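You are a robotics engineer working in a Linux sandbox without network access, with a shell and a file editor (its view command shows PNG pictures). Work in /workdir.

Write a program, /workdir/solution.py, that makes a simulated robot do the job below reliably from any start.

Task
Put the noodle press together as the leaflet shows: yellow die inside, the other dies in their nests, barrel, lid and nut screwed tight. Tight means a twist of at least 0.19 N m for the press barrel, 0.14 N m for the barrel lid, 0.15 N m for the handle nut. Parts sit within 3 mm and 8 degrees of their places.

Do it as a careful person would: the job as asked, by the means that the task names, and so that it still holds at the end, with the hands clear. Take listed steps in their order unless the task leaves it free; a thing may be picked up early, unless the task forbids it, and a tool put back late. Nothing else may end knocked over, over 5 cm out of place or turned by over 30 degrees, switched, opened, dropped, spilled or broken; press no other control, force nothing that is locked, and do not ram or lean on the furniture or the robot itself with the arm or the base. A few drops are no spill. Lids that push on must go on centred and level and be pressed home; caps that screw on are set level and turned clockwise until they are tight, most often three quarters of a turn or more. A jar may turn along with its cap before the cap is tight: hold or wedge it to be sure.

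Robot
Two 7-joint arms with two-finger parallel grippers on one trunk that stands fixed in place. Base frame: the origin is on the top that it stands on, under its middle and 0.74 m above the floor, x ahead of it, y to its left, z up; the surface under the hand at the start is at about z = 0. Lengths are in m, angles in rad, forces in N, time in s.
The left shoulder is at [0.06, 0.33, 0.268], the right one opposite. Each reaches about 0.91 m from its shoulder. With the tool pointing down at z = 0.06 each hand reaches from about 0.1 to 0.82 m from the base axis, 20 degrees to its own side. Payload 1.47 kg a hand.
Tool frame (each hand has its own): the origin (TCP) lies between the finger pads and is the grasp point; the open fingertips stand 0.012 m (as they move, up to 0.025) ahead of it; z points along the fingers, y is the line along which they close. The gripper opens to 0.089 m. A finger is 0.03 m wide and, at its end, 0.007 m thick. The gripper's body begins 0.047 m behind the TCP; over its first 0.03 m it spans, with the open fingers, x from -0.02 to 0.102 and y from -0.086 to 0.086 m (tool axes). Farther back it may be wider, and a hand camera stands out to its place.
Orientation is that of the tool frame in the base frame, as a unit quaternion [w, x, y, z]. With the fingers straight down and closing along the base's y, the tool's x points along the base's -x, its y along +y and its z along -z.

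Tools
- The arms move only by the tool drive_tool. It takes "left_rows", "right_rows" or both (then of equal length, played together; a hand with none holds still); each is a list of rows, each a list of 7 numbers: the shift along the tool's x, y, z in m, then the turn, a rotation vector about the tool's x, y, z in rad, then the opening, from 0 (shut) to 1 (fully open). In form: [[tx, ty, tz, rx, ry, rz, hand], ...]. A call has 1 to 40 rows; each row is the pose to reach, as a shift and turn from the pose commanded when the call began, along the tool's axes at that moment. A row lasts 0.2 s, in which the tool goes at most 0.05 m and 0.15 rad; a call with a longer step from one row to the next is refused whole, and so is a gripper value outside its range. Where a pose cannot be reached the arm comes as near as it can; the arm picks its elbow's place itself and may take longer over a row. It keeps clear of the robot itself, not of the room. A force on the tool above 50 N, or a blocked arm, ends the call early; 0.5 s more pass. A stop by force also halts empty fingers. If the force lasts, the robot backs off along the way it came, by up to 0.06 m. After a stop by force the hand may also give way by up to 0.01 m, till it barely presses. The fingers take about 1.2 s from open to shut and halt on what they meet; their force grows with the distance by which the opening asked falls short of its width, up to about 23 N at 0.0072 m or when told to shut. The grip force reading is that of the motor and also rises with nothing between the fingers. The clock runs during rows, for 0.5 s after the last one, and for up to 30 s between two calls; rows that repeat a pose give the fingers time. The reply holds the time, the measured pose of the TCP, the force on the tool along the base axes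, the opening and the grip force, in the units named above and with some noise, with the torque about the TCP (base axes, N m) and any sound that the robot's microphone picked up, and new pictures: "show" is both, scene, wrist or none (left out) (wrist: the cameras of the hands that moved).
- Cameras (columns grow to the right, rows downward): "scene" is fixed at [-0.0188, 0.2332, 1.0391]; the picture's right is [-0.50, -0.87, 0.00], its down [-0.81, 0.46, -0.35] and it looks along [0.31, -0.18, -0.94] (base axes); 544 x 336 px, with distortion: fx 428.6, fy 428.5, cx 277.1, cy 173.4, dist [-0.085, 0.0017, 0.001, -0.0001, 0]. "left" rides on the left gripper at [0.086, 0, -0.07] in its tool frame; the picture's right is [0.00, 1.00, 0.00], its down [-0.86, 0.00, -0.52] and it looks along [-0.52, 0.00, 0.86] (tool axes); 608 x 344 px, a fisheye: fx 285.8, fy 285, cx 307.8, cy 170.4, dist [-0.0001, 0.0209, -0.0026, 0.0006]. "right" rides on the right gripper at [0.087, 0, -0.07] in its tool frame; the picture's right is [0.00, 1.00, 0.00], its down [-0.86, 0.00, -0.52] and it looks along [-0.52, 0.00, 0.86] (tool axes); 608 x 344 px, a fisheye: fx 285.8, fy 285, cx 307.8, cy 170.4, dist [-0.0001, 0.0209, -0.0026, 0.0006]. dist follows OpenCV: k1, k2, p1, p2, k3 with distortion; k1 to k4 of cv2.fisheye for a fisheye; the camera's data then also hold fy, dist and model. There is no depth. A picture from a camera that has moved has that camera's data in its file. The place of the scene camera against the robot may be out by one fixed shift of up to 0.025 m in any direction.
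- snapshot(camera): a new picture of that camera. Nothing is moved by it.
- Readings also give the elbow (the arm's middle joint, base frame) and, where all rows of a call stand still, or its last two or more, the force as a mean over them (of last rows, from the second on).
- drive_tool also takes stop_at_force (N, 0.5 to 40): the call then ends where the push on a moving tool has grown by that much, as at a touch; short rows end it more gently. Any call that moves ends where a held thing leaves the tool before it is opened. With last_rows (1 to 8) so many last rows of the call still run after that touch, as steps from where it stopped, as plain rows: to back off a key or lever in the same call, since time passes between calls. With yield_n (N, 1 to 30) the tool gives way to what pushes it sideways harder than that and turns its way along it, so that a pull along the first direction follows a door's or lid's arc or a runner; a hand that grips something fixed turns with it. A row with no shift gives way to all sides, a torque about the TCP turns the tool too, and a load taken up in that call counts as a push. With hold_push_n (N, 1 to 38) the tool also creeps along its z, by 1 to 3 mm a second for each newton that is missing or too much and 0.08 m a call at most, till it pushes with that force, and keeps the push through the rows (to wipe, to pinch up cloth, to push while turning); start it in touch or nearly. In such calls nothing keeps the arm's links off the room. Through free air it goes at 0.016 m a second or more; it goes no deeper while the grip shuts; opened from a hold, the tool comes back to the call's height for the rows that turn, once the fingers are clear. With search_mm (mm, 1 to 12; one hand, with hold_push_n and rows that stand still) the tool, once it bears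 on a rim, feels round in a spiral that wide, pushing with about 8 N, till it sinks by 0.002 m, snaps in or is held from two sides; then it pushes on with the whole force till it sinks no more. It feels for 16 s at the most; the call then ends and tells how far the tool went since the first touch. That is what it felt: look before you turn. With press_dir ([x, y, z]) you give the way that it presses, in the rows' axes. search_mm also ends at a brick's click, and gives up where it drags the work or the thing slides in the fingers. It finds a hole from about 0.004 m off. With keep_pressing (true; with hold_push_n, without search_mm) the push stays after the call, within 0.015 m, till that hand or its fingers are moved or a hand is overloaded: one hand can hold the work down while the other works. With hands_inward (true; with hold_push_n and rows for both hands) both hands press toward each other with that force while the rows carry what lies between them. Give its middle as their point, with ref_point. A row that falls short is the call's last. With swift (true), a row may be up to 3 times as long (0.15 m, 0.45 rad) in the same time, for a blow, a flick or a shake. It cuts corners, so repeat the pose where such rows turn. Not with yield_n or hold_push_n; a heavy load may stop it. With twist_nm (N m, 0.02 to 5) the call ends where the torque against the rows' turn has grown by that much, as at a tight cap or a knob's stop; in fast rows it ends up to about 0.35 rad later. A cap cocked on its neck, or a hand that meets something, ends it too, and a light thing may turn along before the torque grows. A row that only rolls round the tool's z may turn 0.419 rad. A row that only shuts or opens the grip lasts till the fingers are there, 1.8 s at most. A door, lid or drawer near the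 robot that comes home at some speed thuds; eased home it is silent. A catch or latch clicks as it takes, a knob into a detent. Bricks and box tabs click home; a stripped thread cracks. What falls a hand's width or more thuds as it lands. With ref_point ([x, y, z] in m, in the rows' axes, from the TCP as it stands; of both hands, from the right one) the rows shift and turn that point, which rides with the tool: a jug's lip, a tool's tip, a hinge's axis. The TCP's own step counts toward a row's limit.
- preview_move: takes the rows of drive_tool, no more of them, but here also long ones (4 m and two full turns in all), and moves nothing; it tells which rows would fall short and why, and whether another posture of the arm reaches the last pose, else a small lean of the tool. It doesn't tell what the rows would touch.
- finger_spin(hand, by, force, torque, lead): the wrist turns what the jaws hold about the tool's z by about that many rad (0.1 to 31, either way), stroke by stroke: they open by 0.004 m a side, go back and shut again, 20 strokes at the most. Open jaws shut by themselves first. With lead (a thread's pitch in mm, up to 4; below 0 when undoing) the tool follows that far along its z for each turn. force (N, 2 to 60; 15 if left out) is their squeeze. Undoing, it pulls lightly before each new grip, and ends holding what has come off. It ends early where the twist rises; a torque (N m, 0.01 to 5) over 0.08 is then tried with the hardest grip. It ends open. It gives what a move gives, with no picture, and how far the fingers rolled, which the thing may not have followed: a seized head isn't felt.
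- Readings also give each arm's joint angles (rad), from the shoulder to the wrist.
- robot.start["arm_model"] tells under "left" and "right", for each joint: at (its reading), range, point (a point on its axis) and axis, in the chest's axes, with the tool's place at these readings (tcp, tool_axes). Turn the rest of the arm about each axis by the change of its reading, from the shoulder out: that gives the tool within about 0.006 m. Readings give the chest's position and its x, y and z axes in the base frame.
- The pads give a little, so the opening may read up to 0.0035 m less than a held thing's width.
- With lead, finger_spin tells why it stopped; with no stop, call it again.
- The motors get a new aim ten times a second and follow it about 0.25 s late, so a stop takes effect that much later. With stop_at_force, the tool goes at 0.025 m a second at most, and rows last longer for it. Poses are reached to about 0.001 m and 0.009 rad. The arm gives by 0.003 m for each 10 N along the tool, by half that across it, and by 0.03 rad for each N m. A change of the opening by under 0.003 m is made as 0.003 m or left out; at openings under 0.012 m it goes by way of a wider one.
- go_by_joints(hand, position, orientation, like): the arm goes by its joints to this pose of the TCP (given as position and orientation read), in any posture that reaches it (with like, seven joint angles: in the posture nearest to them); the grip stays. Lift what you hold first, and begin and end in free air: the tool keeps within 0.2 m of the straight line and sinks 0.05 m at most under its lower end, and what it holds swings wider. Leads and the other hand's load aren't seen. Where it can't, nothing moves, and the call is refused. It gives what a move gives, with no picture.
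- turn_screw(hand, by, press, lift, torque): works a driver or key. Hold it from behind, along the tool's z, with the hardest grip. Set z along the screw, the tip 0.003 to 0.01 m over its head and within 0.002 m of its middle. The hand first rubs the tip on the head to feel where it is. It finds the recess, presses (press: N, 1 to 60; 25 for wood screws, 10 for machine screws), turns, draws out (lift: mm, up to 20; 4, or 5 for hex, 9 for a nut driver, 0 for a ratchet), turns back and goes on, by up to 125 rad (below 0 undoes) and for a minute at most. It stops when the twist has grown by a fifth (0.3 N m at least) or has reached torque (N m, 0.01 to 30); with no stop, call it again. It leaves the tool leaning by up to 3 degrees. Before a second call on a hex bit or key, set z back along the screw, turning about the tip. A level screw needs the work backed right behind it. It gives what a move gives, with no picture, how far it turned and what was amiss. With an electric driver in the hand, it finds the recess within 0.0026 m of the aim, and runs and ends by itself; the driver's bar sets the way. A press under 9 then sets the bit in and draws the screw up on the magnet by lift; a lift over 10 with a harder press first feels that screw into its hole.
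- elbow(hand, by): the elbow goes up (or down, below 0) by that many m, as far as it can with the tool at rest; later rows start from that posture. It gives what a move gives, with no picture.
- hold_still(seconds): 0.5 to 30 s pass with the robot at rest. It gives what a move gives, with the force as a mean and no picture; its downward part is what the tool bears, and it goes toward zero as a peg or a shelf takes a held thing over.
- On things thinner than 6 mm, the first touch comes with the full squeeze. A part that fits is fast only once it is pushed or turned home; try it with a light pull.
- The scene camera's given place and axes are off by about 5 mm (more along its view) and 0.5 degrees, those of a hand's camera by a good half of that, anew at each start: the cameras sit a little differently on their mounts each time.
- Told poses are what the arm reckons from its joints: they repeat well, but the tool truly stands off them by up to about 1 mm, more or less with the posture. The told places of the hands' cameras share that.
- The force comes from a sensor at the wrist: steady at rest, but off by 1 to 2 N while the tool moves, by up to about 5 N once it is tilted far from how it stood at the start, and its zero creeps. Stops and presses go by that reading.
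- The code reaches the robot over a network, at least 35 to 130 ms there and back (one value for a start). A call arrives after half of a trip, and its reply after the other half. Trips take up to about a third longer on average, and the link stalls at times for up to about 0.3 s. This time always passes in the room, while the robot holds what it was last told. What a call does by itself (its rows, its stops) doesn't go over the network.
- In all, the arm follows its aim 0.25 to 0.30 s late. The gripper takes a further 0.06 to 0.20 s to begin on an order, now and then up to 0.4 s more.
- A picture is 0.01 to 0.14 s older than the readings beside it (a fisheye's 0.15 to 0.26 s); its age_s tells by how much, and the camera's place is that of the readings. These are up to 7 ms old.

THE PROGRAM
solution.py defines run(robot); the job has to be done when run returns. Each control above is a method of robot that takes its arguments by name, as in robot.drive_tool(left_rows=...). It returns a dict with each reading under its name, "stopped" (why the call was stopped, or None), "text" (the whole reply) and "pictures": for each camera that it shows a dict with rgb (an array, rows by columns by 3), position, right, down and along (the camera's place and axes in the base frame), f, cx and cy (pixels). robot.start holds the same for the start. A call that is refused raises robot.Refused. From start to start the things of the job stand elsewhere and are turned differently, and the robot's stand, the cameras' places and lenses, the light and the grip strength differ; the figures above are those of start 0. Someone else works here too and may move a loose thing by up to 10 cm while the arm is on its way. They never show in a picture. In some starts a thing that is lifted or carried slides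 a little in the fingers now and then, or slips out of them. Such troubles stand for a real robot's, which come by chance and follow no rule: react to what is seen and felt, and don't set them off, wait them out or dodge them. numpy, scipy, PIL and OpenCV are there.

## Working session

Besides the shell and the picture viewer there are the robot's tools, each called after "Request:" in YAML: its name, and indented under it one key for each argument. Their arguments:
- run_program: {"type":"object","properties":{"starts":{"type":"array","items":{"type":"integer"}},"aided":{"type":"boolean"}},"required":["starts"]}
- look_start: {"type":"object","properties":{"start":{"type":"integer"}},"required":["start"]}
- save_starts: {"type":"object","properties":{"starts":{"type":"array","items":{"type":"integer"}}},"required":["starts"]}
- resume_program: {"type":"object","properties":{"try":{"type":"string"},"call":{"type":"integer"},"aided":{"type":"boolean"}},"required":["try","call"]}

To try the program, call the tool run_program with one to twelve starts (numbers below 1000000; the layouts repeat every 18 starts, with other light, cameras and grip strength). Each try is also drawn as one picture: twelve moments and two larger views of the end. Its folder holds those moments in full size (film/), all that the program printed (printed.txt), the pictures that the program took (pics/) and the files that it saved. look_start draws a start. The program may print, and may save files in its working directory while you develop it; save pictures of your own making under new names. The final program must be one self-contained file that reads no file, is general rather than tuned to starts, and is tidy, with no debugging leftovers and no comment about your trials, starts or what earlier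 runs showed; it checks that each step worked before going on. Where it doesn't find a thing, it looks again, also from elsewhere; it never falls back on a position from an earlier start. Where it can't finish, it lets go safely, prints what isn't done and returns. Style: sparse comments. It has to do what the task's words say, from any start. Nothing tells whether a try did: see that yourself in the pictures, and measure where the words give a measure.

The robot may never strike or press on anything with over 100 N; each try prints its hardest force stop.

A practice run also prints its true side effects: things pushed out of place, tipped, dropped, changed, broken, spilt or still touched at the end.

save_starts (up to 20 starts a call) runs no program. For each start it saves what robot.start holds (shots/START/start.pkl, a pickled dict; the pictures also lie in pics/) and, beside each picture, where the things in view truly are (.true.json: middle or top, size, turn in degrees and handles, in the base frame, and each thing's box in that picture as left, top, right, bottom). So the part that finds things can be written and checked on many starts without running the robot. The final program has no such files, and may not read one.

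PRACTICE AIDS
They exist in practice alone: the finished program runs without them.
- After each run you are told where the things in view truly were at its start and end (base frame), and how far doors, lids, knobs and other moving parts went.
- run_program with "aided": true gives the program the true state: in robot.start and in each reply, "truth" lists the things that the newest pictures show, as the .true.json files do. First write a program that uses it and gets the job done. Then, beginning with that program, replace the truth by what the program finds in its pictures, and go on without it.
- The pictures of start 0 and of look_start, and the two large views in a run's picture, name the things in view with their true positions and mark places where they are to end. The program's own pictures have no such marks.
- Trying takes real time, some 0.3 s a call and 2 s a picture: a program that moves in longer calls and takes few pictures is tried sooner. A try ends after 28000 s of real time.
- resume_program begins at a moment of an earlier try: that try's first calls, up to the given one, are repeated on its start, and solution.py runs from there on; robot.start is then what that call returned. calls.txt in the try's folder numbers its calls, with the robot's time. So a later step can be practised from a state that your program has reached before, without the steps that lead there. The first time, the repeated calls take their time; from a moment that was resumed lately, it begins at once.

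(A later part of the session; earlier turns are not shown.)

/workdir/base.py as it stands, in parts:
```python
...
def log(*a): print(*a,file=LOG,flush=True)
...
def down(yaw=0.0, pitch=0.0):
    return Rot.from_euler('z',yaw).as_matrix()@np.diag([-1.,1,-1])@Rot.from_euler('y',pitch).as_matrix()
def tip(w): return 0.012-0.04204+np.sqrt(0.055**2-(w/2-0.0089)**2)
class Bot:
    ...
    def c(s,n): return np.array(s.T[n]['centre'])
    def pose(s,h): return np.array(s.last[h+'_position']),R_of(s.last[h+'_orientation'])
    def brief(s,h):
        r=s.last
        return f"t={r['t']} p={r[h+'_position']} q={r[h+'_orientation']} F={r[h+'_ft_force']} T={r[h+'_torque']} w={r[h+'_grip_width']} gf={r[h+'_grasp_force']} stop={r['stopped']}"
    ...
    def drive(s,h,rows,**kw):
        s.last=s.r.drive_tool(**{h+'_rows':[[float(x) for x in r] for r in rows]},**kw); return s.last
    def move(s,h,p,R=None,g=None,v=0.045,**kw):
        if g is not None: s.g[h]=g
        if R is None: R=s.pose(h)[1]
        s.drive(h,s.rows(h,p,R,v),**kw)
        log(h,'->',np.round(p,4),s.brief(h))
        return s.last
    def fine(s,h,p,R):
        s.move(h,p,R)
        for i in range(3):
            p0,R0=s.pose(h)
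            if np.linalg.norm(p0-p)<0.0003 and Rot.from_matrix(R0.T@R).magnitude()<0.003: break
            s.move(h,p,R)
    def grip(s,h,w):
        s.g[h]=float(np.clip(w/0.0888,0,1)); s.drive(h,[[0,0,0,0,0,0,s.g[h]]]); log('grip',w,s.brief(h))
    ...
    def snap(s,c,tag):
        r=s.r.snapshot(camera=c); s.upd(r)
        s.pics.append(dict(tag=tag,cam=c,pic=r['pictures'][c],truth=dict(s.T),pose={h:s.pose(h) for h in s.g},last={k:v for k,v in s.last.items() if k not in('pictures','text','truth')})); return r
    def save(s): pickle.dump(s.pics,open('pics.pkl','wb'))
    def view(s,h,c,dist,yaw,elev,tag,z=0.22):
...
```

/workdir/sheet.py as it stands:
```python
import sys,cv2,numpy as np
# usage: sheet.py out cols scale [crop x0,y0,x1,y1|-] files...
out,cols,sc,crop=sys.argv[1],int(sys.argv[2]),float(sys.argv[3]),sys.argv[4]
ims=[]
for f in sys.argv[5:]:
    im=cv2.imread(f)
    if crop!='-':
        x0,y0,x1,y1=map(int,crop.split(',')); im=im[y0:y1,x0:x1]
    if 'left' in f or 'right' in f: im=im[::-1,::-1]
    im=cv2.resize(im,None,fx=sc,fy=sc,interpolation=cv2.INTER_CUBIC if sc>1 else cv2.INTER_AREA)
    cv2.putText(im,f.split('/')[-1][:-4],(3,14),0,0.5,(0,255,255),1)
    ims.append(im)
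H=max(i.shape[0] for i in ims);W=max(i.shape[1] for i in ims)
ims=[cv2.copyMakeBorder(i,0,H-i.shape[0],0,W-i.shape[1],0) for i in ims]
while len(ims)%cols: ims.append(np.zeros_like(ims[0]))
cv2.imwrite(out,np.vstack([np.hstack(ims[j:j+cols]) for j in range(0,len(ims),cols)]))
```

View /workdir/tmp/a.png

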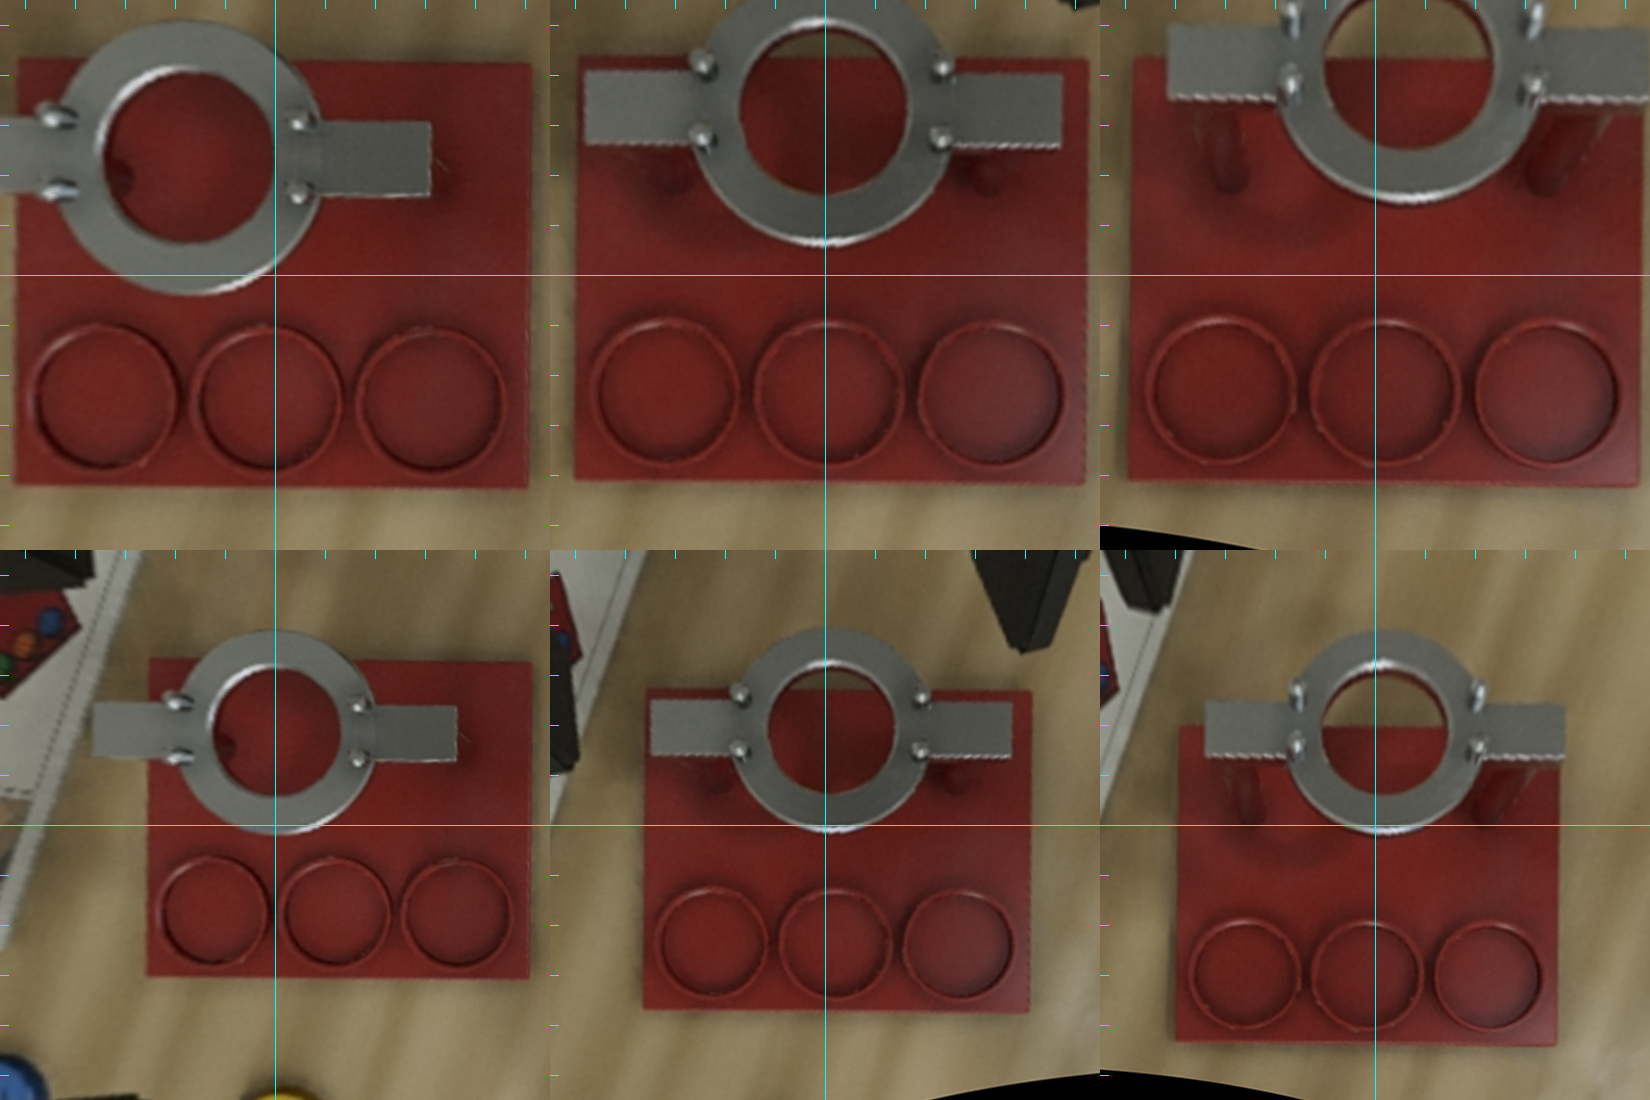

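```bash
cd /workdir
python3 - <<'EOF'
s=open('/workdir/base.py').read()
s+='''
def yaw_of(R): return float(np.arctan2(-R[1,0],-R[0,0])) if abs(R[2,0])<0.7 else float(np.arctan2(-R[0,1],R[1,1]))
def wrap(a): return (a+np.pi)%(2*np.pi)-np.pi
def turn(b,h,p,yaw,pitch=0.0):
    """move to p while turning the way that keeps joint 7 in range"""
    p0,R0=b.pose(h); y0=float(np.arctan2(-R0[0,1],R0[1,1])); q7=b.last[h+'_joint angles'][6]; sg=1 if h=='left' else -1
    d=wrap(yaw-y0); d=min((d,d+2*np.pi,d-2*np.pi),key=lambda d:max(abs(q7+sg*d)-2.6,0)*10+abs(d)*0.1)
    n=int(abs(d)/2.0)+1
    for k in range(1,n+1): b.move(h,p0+(np.array(p)-p0)*k/n,down(y0+d*k/n,pitch))
def go(b,h,p,yaw,z=0.22,pitch=0.0):
    p0,R0=b.pose(h)
    if p0[2]<z-0.005: b.move(h,[p0[0],p0[1],z],R0)
    turn(b,h,[p[0],p[1],max(z,p[2])],yaw,pitch)
    b.fine(h,np.array(p),down(yaw,pitch))
def stand(b):
    t=b.T['press stand']; a=np.radians(t['yaw']); c=np.array(t['centre'][:2])
    return a,lambda x,y:c+x*np.array([np.cos(a),np.sin(a)])+y*np.array([-np.sin(a),np.cos(a)])
def state(b,*names):
    b.snap('scene','s')
    for n in names: log('   TRUTH',b.T[n])
def pick(b,h,xy,w,ztip,yaw,wopen=None,squeeze=0.008,z=0.22):
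    b.g[h]=min((wopen or w+0.02)/0.0888,1)
    go(b,h,[*xy,ztip+tip(w)+0.03],yaw,z)
    b.fine(h,np.array([*xy,ztip+tip(w)]),down(yaw))
    b.grip(h,max(w-squeeze,0))
def lower(b,h,dz,F=4,step=0.002):
    n=min(int(dz/step+0.5),40)
    b.drive(h,[[0,0,dz*k/n,0,0,0,b.g[h]] for k in range(1,n+1)],stop_at_force=F); log('lower',b.brief(h))
def up(b,h,dz):
    p,R=b.pose(h); b.move(h,p+[0,0,dz],R)
def sounds(b):
    for l in b.last['text'].split('\\n'):
        if not l.startswith(('left_','right_','chest','t:','truth')): log('   TXT',l[:400])
'''
open('/workdir/base.py','w').write(s)
EOF
cat > exp.py <<'EOF'
def run(robot):
    b=Bot(robot); L='left'
    a,S=stand(b)
    b.move('right',[0.35,-0.45,0.3],down())
    for n,x in (('flat noodle die',-0.066),('thick noodle die',0),('wide noodle die',0.066)):
        log('=====',n)
        pick(b,L,b.c(n)[:2],0.051,0.003,np.radians(b.T[n]['yaw'])%np.pi)
        b.snap(L,'held')
        go(b,L,[*S(x,-0.0475),0.05],a+np.pi/2,0.15)
        b.snap(L,'hover')
        lower(b,L,0.03)
        b.grip(L,0.06); sounds(b); up(b,L,0.06); b.snap(L,'after'); state(b,n)
    n='die holder'; log('=====',n)
    pick(b,L,b.c(n)[:2],0.059,0.014,np.radians(b.T[n]['yaw'])%np.pi)
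    go(b,L,[*S(0,0.038),0.15],(a%np.pi),0.16)
    b.snap(L,'hover')
    b.view('right',[*S(0,0.038),0.1],0.2,np.radians(45),22,'side',z=0)
    b.fine(L,np.array([*S(0,0.038),0.12]),down(a%np.pi))
    lower(b,L,0.035); b.snap('right','side')
    b.grip(L,0.08); sounds(b); up(b,L,0.06); b.snap(L,'after'); b.snap('right','side'); state(b,n)
    n='thin noodle die'; log('=====',n)
    pick(b,L,b.c(n)[:2],0.051,0.005,0.3)
    go(b,L,[*S(0,0.038),0.135],0.3,0.16); b.snap(L,'hover')
    lower(b,L,0.03); b.snap('right','side')
    b.grip(L,0.06); sounds(b); up(b,L,0.06); b.snap(L,'after'); state(b,n)
    n='barrel gasket'; log('=====',n)
    pick(b,L,b.c(n)[:2],0.051,0.014,np.radians(b.T[n]['yaw'])%np.pi,squeeze=0.003)
    b.snap(L,'held')
    go(b,L,[*S(0,0.038),0.135],0.3,0.16); b.snap(L,'hover')
    lower(b,L,0.03); b.snap('right','side')
    b.grip(L,0.06); sounds(b); up(b,L,0.06); b.snap(L,'after'); state(b,n,'press stand')
    b.save()
EOF
cat base.py exp.py > solution.py
```

```text
(no output)
```

Request:
run_program:
  starts: [13]
  aided: true

```text
start 13: the program ran to its end; ended at 175 s after 155 calls; force stops 0; side effects: none; picture: runs/005_start13/film.png
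truly, at the start (base frame, m): press stand middle [0.41, 0.03, 0.04], turned -71.0 degrees; thin noodle die middle [0.243, 0.147, 0.005], turned 163.0 degrees; flat noodle die middle [0.322, 0.266, 0.005], turned 147.0 degrees; thick noodle die middle [0.236, 0.349, 0.005], turned 43.0 degrees; wide noodle die middle [0.426, 0.21, 0.005], turned 107.0 degrees; die holder middle [0.257, 0.552, 0.015], turned 130.0 degrees; barrel gasket middle [0.448, 0.438, 0.017], turned -113.0 degrees; press plunger middle [0.559, -0.301, 0.066], turned 123.0 degrees; buffer ring middle [0.245, -0.046, 0.006], turned 55.0 degrees; press handle middle [0.437, -0.397, 0.008], turned -97.0 degrees; press barrel middle [0.464, -0.149, 0.028], turned 14.0 degrees; barrel lid middle [0.221, -0.142, 0.009], turned -41.0 degrees; handle nut middle [0.244, -0.234, 0.009], turned -81.0 degrees; leaflet middle [0.658, 0.039, 0.133], turned -91.0 degrees; wooden rest middle [0.448, 0.438, 0.007], turned -113.0 degrees
truly, at the end (base frame, m): press stand middle [0.41, 0.03, 0.04], turned -71.0 degrees; thin noodle die middle [0.444, 0.042, 0.077], turned 164.0 degrees; flat noodle die middle [0.343, 0.074, 0.015], turned 20.0 degrees; thick noodle die middle [0.364, 0.014, 0.015], turned 19.0 degrees; wide noodle die middle [0.385, -0.046, 0.015], turned 19.0 degrees; die holder middle [0.445, 0.042, 0.079], turned 109.0 degrees; barrel gasket middle [0.449, 0.437, 0.017], turned -113.0 degrees; press plunger middle [0.559, -0.301, 0.066], turned 123.0 degrees; buffer ring middle [0.245, -0.046, 0.006], turned 55.0 degrees; press handle middle [0.437, -0.397, 0.008], turned -97.0 degrees; press barrel middle [0.464, -0.149, 0.028], turned 14.0 degrees; barrel lid middle [0.221, -0.142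, 0.009], turned -41.0 degrees; handle nut middle [0.244, -0.234, 0.009], turned -81.0 degrees; leaflet middle [0.658, 0.039, 0.133], turned -91.0 degrees; wooden rest middle [0.448, 0.438, 0.007], turned -113.0 degrees
```

```bash
cd /workdir; R=$(ls -d runs/* | tail -1); echo $R; grep -v '^left ->\|^right ->' $R/log.txt | cut -c1-210; ls $R/pics/*.png | grep -v scene | xargs -n1 basename | tr '\n' ' '
```

```text
runs/005_start13
===== flat noodle die
grip 0.043 t=17.9 p=[0.3222, 0.2658, 0.0256] q=[0.0, 0.958, -0.286, 0.0] F=[0.1, 0.3, 0.2] T=[-0.04, 0.03, 0.0] w=0.0508 gf=27.8 stop=None
lower t=30.4 p=[0.3432, 0.0763, 0.0394] q=[-0.002, -0.167, 0.986, 0.003] F=[-0.2, -1.1, 0.3] T=[-0.01, -0.02, 0.01] w=0.0508 gf=27.2 stop=stopped in row 8 (left hand): the force on the tool changed by as much a
grip 0.06 t=31.7 p=[0.3431, 0.0767, 0.0392] q=[-0.002, -0.167, 0.986, 0.003] F=[0.0, 0.1, 0.2] T=[0.0, 0.01, 0.01] w=0.0604 gf=0.0 stop=None
   TXT left joints allow a turn about the tool's z of: [1.047, -5.236]
   TRUTH {'name': 'flat noodle die', 'centre': [0.343, 0.074, 0.015], 'size': [0.051, 0.051, 0.009], 'yaw': 20.0, 'tilt': 0, 'foot_top_z': [0.01, 0.019]}
===== thick noodle die
grip 0.043 t=46.9 p=[0.2363, 0.3485, 0.0259] q=[0.0, -0.367, 0.93, -0.001] F=[0.2, -0.4, -0.2] T=[0.02, 0.03, 0.01] w=0.0508 gf=27.4 stop=None
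lower t=56.8 p=[0.365, 0.0141, 0.0379] q=[0.001, -0.168, 0.986, 0.001] F=[-0.5, 0.5, 0.7] T=[-0.08, -0.03, 0.0] w=0.0508 gf=27.6 stop=stopped in row 8 (left hand): the force on the tool changed by as much as wa
grip 0.06 t=57.9 p=[0.3651, 0.014, 0.0379] q=[0.001, -0.168, 0.986, 0.001] F=[-0.1, 0.0, 0.1] T=[0.0, -0.03, 0.0] w=0.0604 gf=0.2 stop=None
   TXT left joints allow a turn about the tool's z of: [1.92, -4.538]
   TRUTH {'name': 'thick noodle die', 'centre': [0.364, 0.014, 0.015], 'size': [0.051, 0.051, 0.009], 'yaw': 19.0, 'tilt': 0, 'foot_top_z': [0.01, 0.019]}
===== wide noodle die
grip 0.043 t=73.0 p=[0.4259, 0.2102, 0.0252] q=[0.0, 0.803, -0.596, 0.001] F=[-0.3, 0.1, 0.3] T=[0.0, -0.03, 0.01] w=0.0508 gf=27.5 stop=None
lower t=83.7 p=[0.3857, -0.0478, 0.0385] q=[0.0, -0.164, 0.986, 0.002] F=[-0.7, 0.6, 0.0] T=[-0.04, -0.05, 0.01] w=0.0508 gf=27.8 stop=stopped in row 8 (left hand): the force on the tool changed by as much as w
grip 0.06 t=84.9 p=[0.3862, -0.0481, 0.0387] q=[0.0, -0.164, 0.986, 0.002] F=[-0.2, 0.1, 0.1] T=[0.0, -0.03, -0.01] w=0.0604 gf=0.0 stop=None
   TXT left joints allow a turn about the tool's z of: [1.92, -4.363]
   TRUTH {'name': 'wide noodle die', 'centre': [0.385, -0.046, 0.015], 'size': [0.051, 0.051, 0.009], 'yaw': 19.0, 'tilt': 0, 'foot_top_z': [0.01, 0.019]}
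===== die holder
grip 0.051 t=102.3 p=[0.2565, 0.552, 0.0352] q=[0.0, 0.907, -0.42, 0.001] F=[-0.1, 0.2, 0.1] T=[-0.02, -0.02, 0.0] w=0.0588 gf=27.6 stop=None
lower t=121.9 p=[0.4456, 0.0422, 0.0991] q=[0.001, 0.814, -0.581, -0.002] F=[0.2, 0.3, 0.5] T=[-0.03, -0.01, 0.0] w=0.0588 gf=27.1 stop=stopped in row 13 (left hand): the force on the tool changed by as much as
grip 0.08 t=123.3 p=[0.4456, 0.0422, 0.099] q=[0.001, 0.814, -0.581, -0.002] F=[-0.1, 0.1, 0.2] T=[0.01, -0.02, 0.0] w=0.08 gf=0.0 stop=None
   TXT left joints allow a turn about the tool's z of: [3.142, -3.316]
   TRUTH {'name': 'die holder', 'centre': [0.445, 0.042, 0.079], 'size': [0.08, 0.059, 0.03], 'yaw': 109.0, 'tilt': 0, 'foot_top_z': [0.064, 0.094]}
===== thin noodle die
grip 0.043 t=138.9 p=[0.2427, 0.1465, 0.0276] q=[0.005, -0.15, 0.989, 0.0] F=[0.0, 0.1, 0.2] T=[0.0, 0.02, 0.01] w=0.0508 gf=27.0 stop=None
lower t=147.2 p=[0.4475, 0.0439, 0.1304] q=[-0.002, -0.149, 0.989, -0.004] F=[0.0, 2.6, -1.9] T=[-0.14, -0.14, -0.28] w=0.0508 gf=27.3 stop=stopped in row 5 (left hand): the force on the tool changed by as much
grip 0.06 t=148.6 p=[0.4465, 0.0438, 0.1305] q=[0.0, -0.148, 0.989, -0.002] F=[0.0, 3.2, -2.5] T=[-0.18, -0.28, -0.27] w=0.0604 gf=0.1 stop=None
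   TXT left joints allow a turn about the tool's z of: [1.571, -5.061]
   TRUTH {'name': 'thin noodle die', 'centre': [0.444, 0.042, 0.077], 'size': [0.051, 0.051, 0.009], 'yaw': 164.0, 'tilt': 0, 'foot_top_z': [0.072, 0.081]}
===== barrel gasket
grip 0.047999999999999994 t=163.3 p=[0.4482, 0.4384, 0.0372] q=[0.001, -0.554, 0.832, 0.0] F=[-0.3, 1.0, 1.9] T=[-0.1, -0.03, -0.01] w=0.0484 gf=1.0 stop=None
lower t=172.2 p=[0.4461, 0.0413, 0.1331] q=[-0.005, -0.147, 0.989, -0.002] F=[0.9, 1.4, 0.5] T=[-0.1, 0.09, -0.1] w=0.048 gf=0.0 stop=stopped in row 4 (left hand): the force on the tool changed by as much as wa
grip 0.06 t=173.6 p=[0.4458, 0.0423, 0.1333] q=[-0.003, -0.149, 0.989, 0.002] F=[2.0, 1.5, 0.9] T=[-0.17, 0.25, -0.06] w=0.06 gf=0.0 stop=None
   TXT left joints allow a turn about the tool's z of: [1.571, -5.061]
   TRUTH {'name': 'barrel gasket', 'centre': [0.449, 0.437, 0.017], 'size': [0.051, 0.051, 0.005], 'yaw': -113.0, 'tilt': 0, 'foot_top_z': [0.014, 0.019]}
   TRUTH {'name': 'press stand', 'centre': [0.41, 0.03, 0.04], 'size': [0.204, 0.17, 0.079], 'yaw': -71.0, 'tilt': 0, 'foot_top_z': [0.0, 0.079]}
000_left.png 000_right.png 016_left.png 025_left.png 030_left.png 045_left.png 053_left.png 058_left.png 073_left.png 081_left.png 086_left.png 109_left.png 112_right.png 120_right.png 123_left.png 124_right.png 145_left.png 148_right.png 151_left.png 165_left.png 173_left.png 175_right.png 178_left.png 
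```

```bash
cd /workdir; P=runs/005_start13/pics; python3 sheet.py tmp/a.png 4 1.4 144,40,464,330 $P/{016_left,025_left,086_left,109_left,112_right,120_right,123_left,145_left,148_right,151_left,165_left,175_right}.png
```

```text
(no output)
```

View /workdir/tmp/a.png

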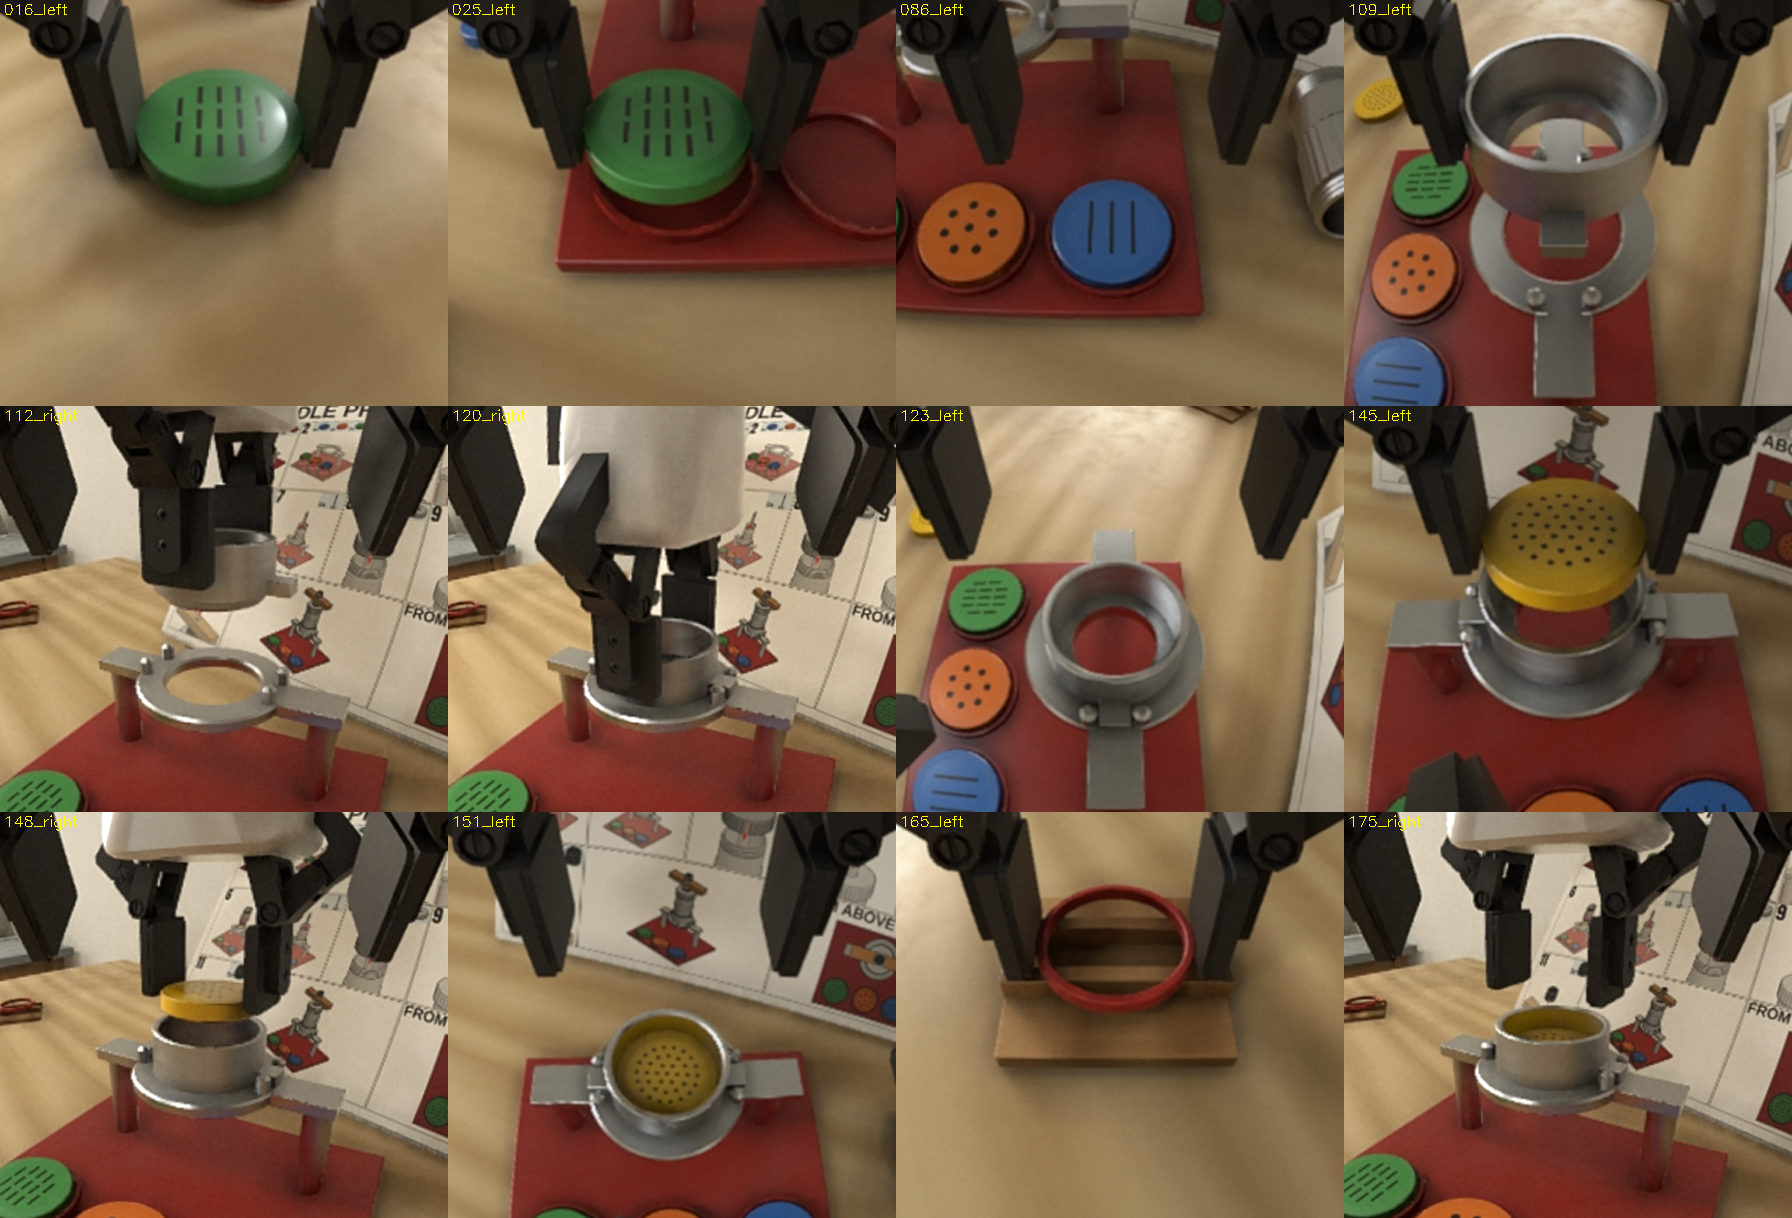

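```bash
cd /workdir
cat > exp.py <<'EOF'
def spin(b,h,**kw):
    b.last=b.r.finger_spin(hand=h,**kw); log('spin',kw,b.brief(h),b.last[h+'_joint angles'][6]); sounds(b)
def run(robot):
    b=Bot(robot); L='left'; Rr='right'
    a,S=stand(b); C=S(0,0.037)
    b.move('right',[0.35,-0.45,0.3],down())
    n='die holder'; log('=====',n)
    pick(b,L,b.c(n)[:2],0.059,0.014,np.radians(b.T[n]['yaw'])%np.pi)
    go(b,L,[*C,0.12],(a%np.pi),0.16)
    lower(b,L,0.035)
    b.grip(L,0.08); up(b,L,0.06); state(b,n); C=b.c(n)[:2]
    n='thin noodle die'; log('=====',n)
    pick(b,L,b.c(n)[:2],0.051,0.005,0.3)
    go(b,L,[*C,0.13],0.3,0.16)
    lower(b,L,0.03)
    b.grip(L,0.06); up(b,L,0.06); state(b,n)
    n='barrel gasket'; log('=====',n)
    pick(b,L,b.c(n)[:2],0.051,0.0145,np.radians(b.T[n]['yaw']+90)%np.pi,squeeze=0.003)
    b.snap(L,'held')
    go(b,L,[*C,0.13],0.3,0.16); b.snap(L,'hover')
    lower(b,L,0.03)
    b.grip(L,0.06); up(b,L,0.06); b.snap(L,'after'); state(b,n)
    go(b,L,[0.35,0.4,0.3],0.3)
    n='press barrel'; log('=====',n)
    y=np.radians(b.T[n]['yaw'])
    pick(b,Rr,b.c(n)[:2],0.055,0.012,y,wopen=0.08); b.snap(Rr,'held')
    up(b,Rr,0.1); b.last=robot.hold_still(seconds=1); log(b.last['right_mean force'])
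    hd=-0.65; X=np.array([0.30,-0.52]); u=np.array([np.cos(hd),np.sin(hd)])
    go(b,Rr,[*X,0.045],hd,0.16); lower(b,Rr,0.02); b.grip(Rr,0.08); up(b,Rr,0.08); state(b,n)
    c=b.c(n); R=down(hd,np.radians(50)); z=R[:,2]
    b.move(Rr,c-z*0.09,R); b.snap(Rr,'tilt'); b.fine(Rr,c-z*0.008,R); b.grip(Rr,0.04); b.snap(Rr,'tilt')
    up(b,Rr,0.06); R=down(hd,np.radians(-40)); z=R[:,2]
    b.move(Rr,np.array([*X,0.07])-z*0.008,R); b.snap(Rr,'tilt')
    b.move(Rr,np.array([*X,0.03])-z*0.008,R,v=0.002,stop_at_force=4); b.grip(Rr,0.08)
    b.move(Rr,b.pose(Rr)[0]-z*0.08,R); b.snap(Rr,'tilt'); state(b,n)
    go(b,Rr,[*b.c(n)[:2],0.13],hd,0.13); b.snap(Rr,'upright')
    pick(b,Rr,b.c(n)[:2],0.052,0.048,hd,z=0.13); b.snap(Rr,'held')
    go(b,Rr,[*C,0.18],0.0,0.22); b.snap(Rr,'hover')
    lower(b,Rr,0.04,F=5); sounds(b); state(b,n,'barrel gasket')
    log('CALLMARK',b.last['t'])
    for i in range(3):
        spin(b,Rr,by=3.0,force=20,torque=0.25,lead=3); state(b,n,'press stand','die holder','barrel gasket')
    b.save()
EOF
cat base.py exp.py > solution.py
```

```text
(no output)
```

Request:
run_program:
  starts: [13]
  aided: true

```text
start 13: the program ran to its end; ended at 239 s after 145 calls; force stops 0; side effects: none; picture: runs/006_start13/film.png
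truly, at the start (base frame, m): press stand middle [0.41, 0.03, 0.04], turned -71.0 degrees; thin noodle die middle [0.243, 0.147, 0.005], turned 163.0 degrees; flat noodle die middle [0.322, 0.266, 0.005], turned 147.0 degrees; thick noodle die middle [0.236, 0.349, 0.005], turned 43.0 degrees; wide noodle die middle [0.426, 0.21, 0.005], turned 107.0 degrees; die holder middle [0.257, 0.552, 0.015], turned 130.0 degrees; barrel gasket middle [0.448, 0.438, 0.017], turned -113.0 degrees; press plunger middle [0.559, -0.301, 0.066], turned 123.0 degrees; buffer ring middle [0.245, -0.046, 0.006], turned 55.0 degrees; press handle middle [0.437, -0.397, 0.008], turned -97.0 degrees; press barrel middle [0.464, -0.149, 0.028], turned 14.0 degrees; barrel lid middle [0.221, -0.142, 0.009], turned -41.0 degrees; handle nut middle [0.244, -0.234, 0.009], turned -81.0 degrees; leaflet middle [0.658, 0.039, 0.133], turned -91.0 degrees; wooden rest middle [0.448, 0.438, 0.007], turned -113.0 degrees
truly, at the end (base frame, m): press stand middle [0.41, 0.03, 0.04], turned -71.0 degrees; thin noodle die middle [0.445, 0.042, 0.077], turned 162.0 degrees; flat noodle die middle [0.322, 0.266, 0.005], turned 147.0 degrees; thick noodle die middle [0.236, 0.349, 0.005], turned 43.0 degrees; wide noodle die middle [0.426, 0.21, 0.005], turned 107.0 degrees; die holder middle [0.445, 0.041, 0.079], turned 107.0 degrees; barrel gasket middle [0.446, 0.437, 0.017], turned -113.0 degrees; press plunger middle [0.559, -0.301, 0.066], turned 123.0 degrees; buffer ring middle [0.245, -0.046, 0.006], turned 55.0 degrees; press handle middle [0.437, -0.397, 0.008], turned -97.0 degrees; press barrel middle [0.445, 0.041, 0.13], turned 16.0 degrees; barrel lid middle [0.221, -0.142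, 0.009], turned -41.0 degrees; handle nut middle [0.244, -0.234, 0.009], turned -81.0 degrees; leaflet middle [0.658, 0.039, 0.133], turned -91.0 degrees; wooden rest middle [0.448, 0.438, 0.007], turned -113.0 degrees
```

```bash
cd /workdir; cat > lg.sh <<'EOF'
R=$(ls -d runs/* | tail -1); echo $R
grep -v '^left ->\|^right ->' $R/log.txt | sed -e "s/'size': \[[^]]*\], //; s/{'name': //; s/'centre': //; s/'foot_top_z'/z/; s/ q=\[[^]]*\]//; s/stopped in row/row/; s/the force on the tool changed by.*/FORCE/; /joints allow a turn/d" | cut -c1-${1:-260}
ls $R/pics/*.png | grep -v scene | xargs -n1 basename | sed 's/.png//' | tr '\n' ' '
EOF
bash lg.sh
```

```text
runs/006_start13
===== die holder
grip 0.051 t=18.0 p=[0.2572, 0.5526, 0.0353] F=[0.2, 0.2, 0.0] T=[-0.02, 0.03, 0.0] w=0.0588 gf=26.8 stop=None
lower t=29.4 p=[0.4459, 0.0417, 0.0994] F=[0.1, 0.2, 0.4] T=[-0.02, 0.01, 0.02] w=0.0588 gf=27.2 stop=row 13 (left hand): FORCE
grip 0.08 t=30.6 p=[0.445, 0.0423, 0.0992] F=[-0.1, 0.2, 0.1] T=[-0.03, -0.03, 0.01] w=0.08 gf=0.0 stop=None
   TRUTH 'die holder', [0.445, 0.041, 0.079], 'yaw': 109.0, 'tilt': 0, z: [0.064, 0.094]}
===== thin noodle die
grip 0.043 t=44.1 p=[0.2428, 0.1469, 0.0276] F=[0.0, 0.1, 0.4] T=[0.01, 0.0, 0.01] w=0.0508 gf=27.8 stop=None
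lower t=53.2 p=[0.4448, 0.0412, 0.117] F=[-0.2, 0.0, 0.6] T=[0.0, -0.04, 0.01] w=0.0508 gf=27.1 stop=row 10 (left hand): FORCE
grip 0.06 t=54.3 p=[0.4447, 0.0412, 0.1169] F=[-0.1, -0.1, -0.3] T=[0.03, -0.01, 0.02] w=0.0604 gf=0.0 stop=None
   TRUTH 'thin noodle die', [0.445, 0.042, 0.077], 'yaw': 163.0, 'tilt': 0, z: [0.072, 0.081]}
===== barrel gasket
grip 0.047999999999999994 t=71.3 p=[0.448, 0.4386, 0.0367] F=[0.2, 0.0, -0.1] T=[0.02, 0.01, 0.01] w=0.0488 gf=0.6 stop=None
lower t=84.1 p=[0.4457, 0.0408, 0.1174] F=[-0.3, -0.1, 0.8] T=[0.04, -0.04, 0.0] w=0.0484 gf=0.2 stop=row 9 (left hand): FORCE
grip 0.06 t=85.4 p=[0.4456, 0.0409, 0.1173] F=[-0.2, 0.0, -0.1] T=[0.01, -0.03, 0.0] w=0.0604 gf=0.1 stop=None
   TRUTH 'barrel gasket', [0.446, 0.437, 0.017], 'yaw': -113.0, 'tilt': 0, z: [0.014, 0.019]}
===== press barrel
grip 0.047 t=107.0 p=[0.464, -0.149, 0.0337] F=[0.0, 0.2, 0.3] T=[-0.03, 0.01, 0.0] w=0.0544 gf=27.8 stop=None
[-0.1, 0.15, -1.17]
lower t=120.9 p=[0.3, -0.5201, 0.0337] F=[-0.3, -0.5, 0.1] T=[-0.01, 0.06, 0.03] w=0.0544 gf=27.4 stop=row 8 (right hand): FORCE
grip 0.08 t=122.4 p=[0.3, -0.5201, 0.0337] F=[-0.2, 0.1, 0.0] T=[-0.02, -0.02, 0.01] w=0.08 gf=0.0 stop=None
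   TRUTH 'press barrel', [0.302, -0.517, 0.028], 'yaw': 53.0, 'tilt': 90, z: [-0.003, 0.058]}
grip 0.04 t=131.1 p=[0.3068, -0.5206, 0.034] F=[-1.0, 1.9, 0.2] T=[-0.22, -0.05, 0.15] w=0.0544 gf=27.9 stop=None
grip 0.08 t=141.3 p=[0.2963, -0.5172, 0.0465] F=[-0.1, -0.3, 0.8] T=[0.07, 0.06, 0.04] w=0.0796 gf=0.1 stop=None
   TRUTH 'press barrel', [0.302, -0.522, 0.04], 'yaw': 134.0, 'tilt': 0, z: [0.0, 0.08]}
grip 0.044 t=159.5 p=[0.3013, -0.5218, 0.0706] F=[-0.3, 0.6, 0.0] T=[-0.05, -0.05, 0.01] w=0.0508 gf=27.6 stop=None
lower t=170.7 p=[0.4449, 0.0408, 0.1645] F=[-0.6, 0.1, 0.2] T=[-0.05, -0.1, 0.02] w=0.0508 gf=27.4 stop=row 11 (right hand): FORCE
   TXT row 11 (right hand): FORCE
   TRUTH 'press barrel', [0.445, 0.041, 0.134], 'yaw': 171.0, 'tilt': 0, z: [0.094, 0.174]}
   TRUTH 'barrel gasket', [0.446, 0.437, 0.017], 'yaw': -113.0, 'tilt': 0, z: [0.014, 0.019]}
CALLMARK 170.7
spin {'by': 3.0, 'force': 20, 'torque': 0.25, 'lead': 3} t=187.7 p=[0.4454, 0.0416, 0.1635] F=[-0.5, 0.3, 0.0] T=[-0.06, -0.07, 0.0] w=0.0648 gf=0.2 stop=None 1.112
   TXT fingers rolled: 3.002
   TXT strokes: 3
   TRUTH 'press barrel', [0.445, 0.042, 0.132], 'yaw': -1.0, 'tilt': 0, z: [0.092, 0.172]}
   TRUTH 'press stand', [0.41, 0.03, 0.04], 'yaw': -71.0, 'tilt': 0, z: [0.0, 0.079]}
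   TRUTH 'die holder', [0.445, 0.042, 0.079], 'yaw': 107.0, 'tilt': 0, z: [0.064, 0.094]}
   TRUTH 'barrel gasket', [0.446, 0.437, 0.017], 'yaw': -113.0, 'tilt': 0, z: [0.014, 0.019]}
spin {'by': 3.0, 'force': 20, 'torque': 0.25, 'lead': 3} t=205.7 p=[0.4456, 0.0417, 0.1624] F=[-0.3, 0.1, -0.2] T=[-0.02, -0.05, 0.01] w=0.0648 gf=0.1 stop=None 2.014
   TXT fingers rolled: 3.002
   TXT strokes: 3
   TRUTH 'press barrel', [0.445, 0.041, 0.131], 'yaw': -173.0, 'tilt': 0, z: [0.091, 0.171]}
   TRUTH 'press stand', [0.41, 0.03, 0.04], 'yaw': -71.0, 'tilt': 0, z: [0.0, 0.079]}
   TRUTH 'die holder', [0.445, 0.041, 0.079], 'yaw': 107.0, 'tilt': 0, z: [0.064, 0.094]}
   TRUTH 'barrel gasket', [0.446, 0.437, 0.017], 'yaw': -113.0, 'tilt': 0, z: [0.014, 0.019]}
spin {'by': 3.0, 'force': 20, 'torque': 0.25, 'lead': 3} t=238.9 p=[0.4453, 0.042, 0.1612] F=[-0.2, 0.3, -0.4] T=[-0.05, -0.03, 0.01] w=0.0648 gf=0.1 stop=None 1.765
   TXT fingers rolled: 3.002
   TXT strokes: 4
   TRUTH 'press barrel', [0.445, 0.041, 0.13], 'yaw': 16.0, 'tilt': 0, z: [0.09, 0.17]}
   TRUTH 'press stand', [0.41, 0.03, 0.04], 'yaw': -71.0, 'tilt': 0, z: [0.0, 0.079]}
   TRUTH 'die holder', [0.445, 0.041, 0.079], 'yaw': 107.0, 'tilt': 0, z: [0.064, 0.094]}
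   TRUTH 'barrel gasket', [0.446, 0.437, 0.017], 'yaw': -113.0, 'tilt': 0, z: [0.014, 0.019]}
000_left 000_right 065_left 075_left 080_left 101_right 118_right 125_right 128_right 133_right 141_right 154_right 161_right 
```

```bash
cd /workdir; P=runs/006_start13/pics; python3 sheet.py tmp/a.png 4 1.4 144,40,464,330 $P/{065_left,101_right,118_right,125_right,133_right,141_right,154_right,161_right}.png; tail -8 runs/006_start13/calls.txt
```

```text
138 170.7 s drive_tool
139 170.8 s snapshot
140 187.7 s finger_spin
141 187.8 s snapshot
142 205.7 s finger_spin
143 205.8 s snapshot
144 238.9 s finger_spin
145 239.0 s snapshot
```

View /workdir/tmp/a.png

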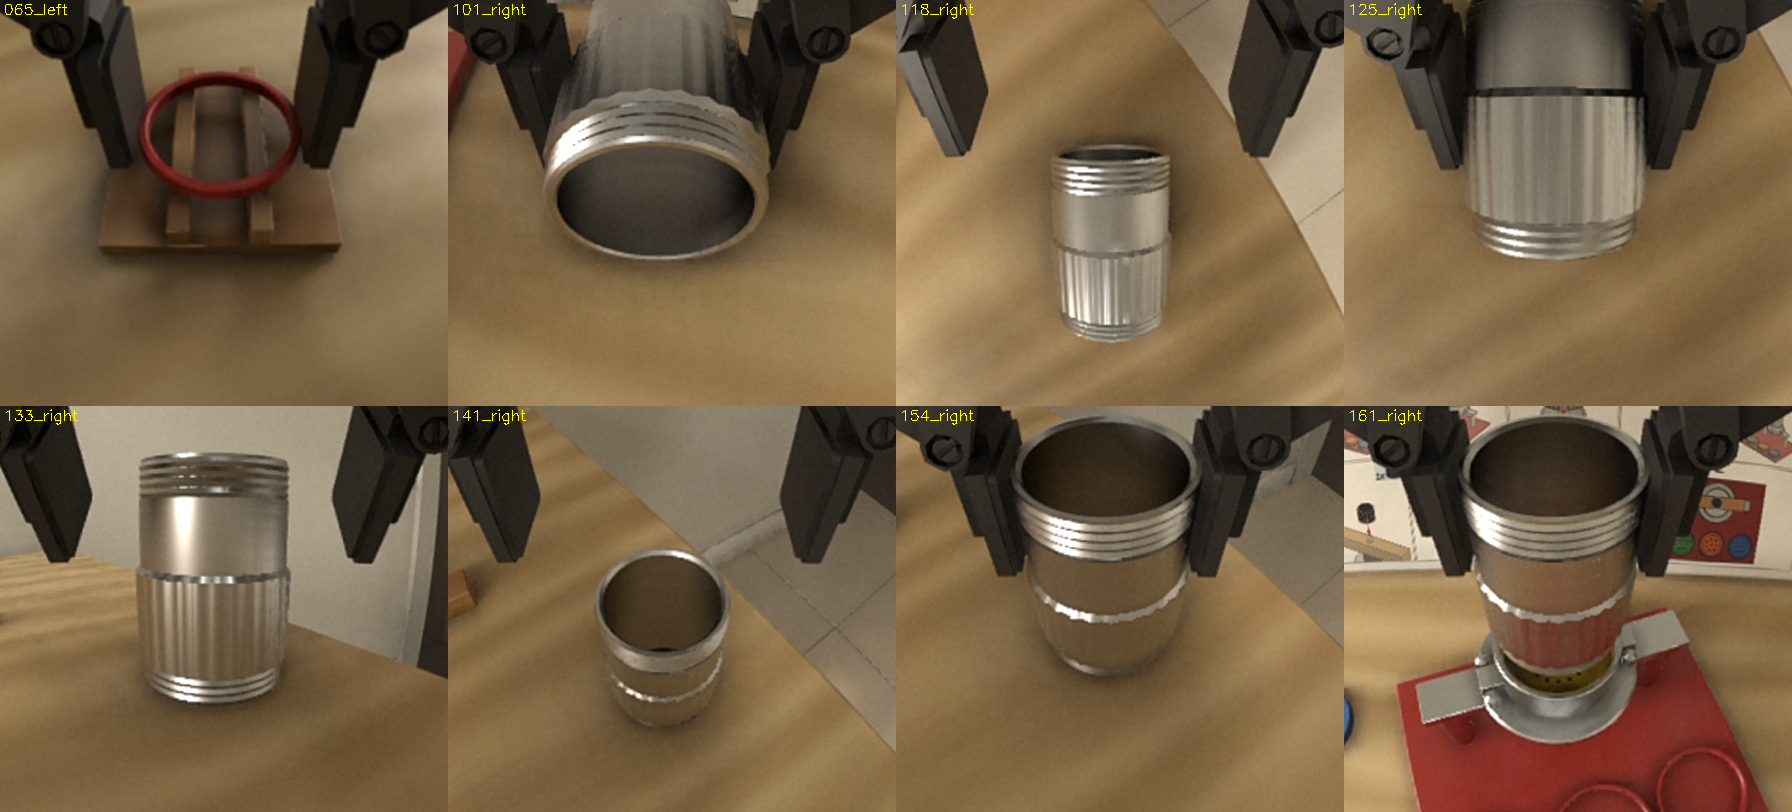

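```bash
cd /workdir
cat > exp.py <<'EOF'
def run(robot):
    b=Bot(robot); L='left'; Rr='right'
    n='barrel gasket'
    y=np.radians(b.T[n]['yaw']+90)%np.pi
    for sq,zt in ((0.004,0.012),(0.007,0.0135),(0.011,0.0135),(0.02,0.0135)):
        log('== squeeze',sq)
        pick(b,L,b.c(n)[:2],0.051,zt,y,squeeze=sq,z=0.05); b.snap(L,'held')
        up(b,L,0.02); b.last=robot.hold_still(seconds=2); b.snap(L,'held'); log(b.brief(L)); state(b,n)
        up(b,L,-0.02); b.grip(L,0.07); up(b,L,0.03); state(b,n)
    log('wall')
    c=b.c(n)[:2]+0.0235*np.array([-np.sin(y),np.cos(y)])
    pick(b,L,c,0.004,0.0145,y,wopen=0.014,squeeze=0.01,z=0.05); b.snap(L,'held')
    up(b,L,0.02); b.last=robot.hold_still(seconds=2); b.snap(L,'held'); log(b.brief(L)); state(b,n)
    b.save()
EOF
cat base.py exp.py > solution.py
```

```text
(no output)
```

Request:
run_program:
  starts: [13]
  aided: true

```text
start 13: the program ran to its end; ended at 88 s after 92 calls; force stops 0; side effects: press seal is still touched; picture: runs/007_start13/film.png
truly, at the start (base frame, m): press stand middle [0.41, 0.03, 0.04], turned -71.0 degrees; thin noodle die middle [0.243, 0.147, 0.005], turned 163.0 degrees; flat noodle die middle [0.322, 0.266, 0.005], turned 147.0 degrees; thick noodle die middle [0.236, 0.349, 0.005], turned 43.0 degrees; wide noodle die middle [0.426, 0.21, 0.005], turned 107.0 degrees; die holder middle [0.257, 0.552, 0.015], turned 130.0 degrees; barrel gasket middle [0.448, 0.438, 0.017], turned -113.0 degrees; press plunger middle [0.559, -0.301, 0.066], turned 123.0 degrees; buffer ring middle [0.245, -0.046, 0.006], turned 55.0 degrees; press handle middle [0.437, -0.397, 0.008], turned -97.0 degrees; press barrel middle [0.464, -0.149, 0.028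], turned 14.0 degrees; barrel lid middle [0.221, -0.142, 0.009], turned -41.0 degrees; handle nut middle [0.244, -0.234, 0.009], turned -81.0 degrees; leaflet middle [0.658, 0.039, 0.133], turned -91.0 degrees; wooden rest middle [0.448, 0.438, 0.007], turned -113.0 degrees
truly, at the end (base frame, m): press stand middle [0.41, 0.03, 0.04], turned -71.0 degrees; thin noodle die middle [0.243, 0.147, 0.005], turned 163.0 degrees; flat noodle die middle [0.322, 0.266, 0.005], turned 147.0 degrees; thick noodle die middle [0.236, 0.349, 0.005], turned 43.0 degrees; wide noodle die middle [0.426, 0.21, 0.005], turned 107.0 degrees; die holder middle [0.257, 0.552, 0.015], turned 130.0 degrees; barrel gasket middle [0.449, 0.438, 0.036], turned -116.0 degrees; press plunger middle [0.559, -0.301, 0.066], turned 123.0 degrees; buffer ring middle [0.245, -0.046, 0.006], turned 55.0 degrees; press handle middle [0.437, -0.397, 0.008], turned -97.0 degrees; press barrel middle [0.464, -0.149, 0.028], turned 14.0 degrees; barrel lid middle [0.221, -0.142, 0.009], turned -41.0 degrees; handle nut middle [0.244, -0.234, 0.009], turned -81.0 degrees; wooden rest middle [0.452, 0.439, 0.007], turned -113.0 degrees; leaflet middle [0.658, 0.039, 0.133], turned -91.0 degrees
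```

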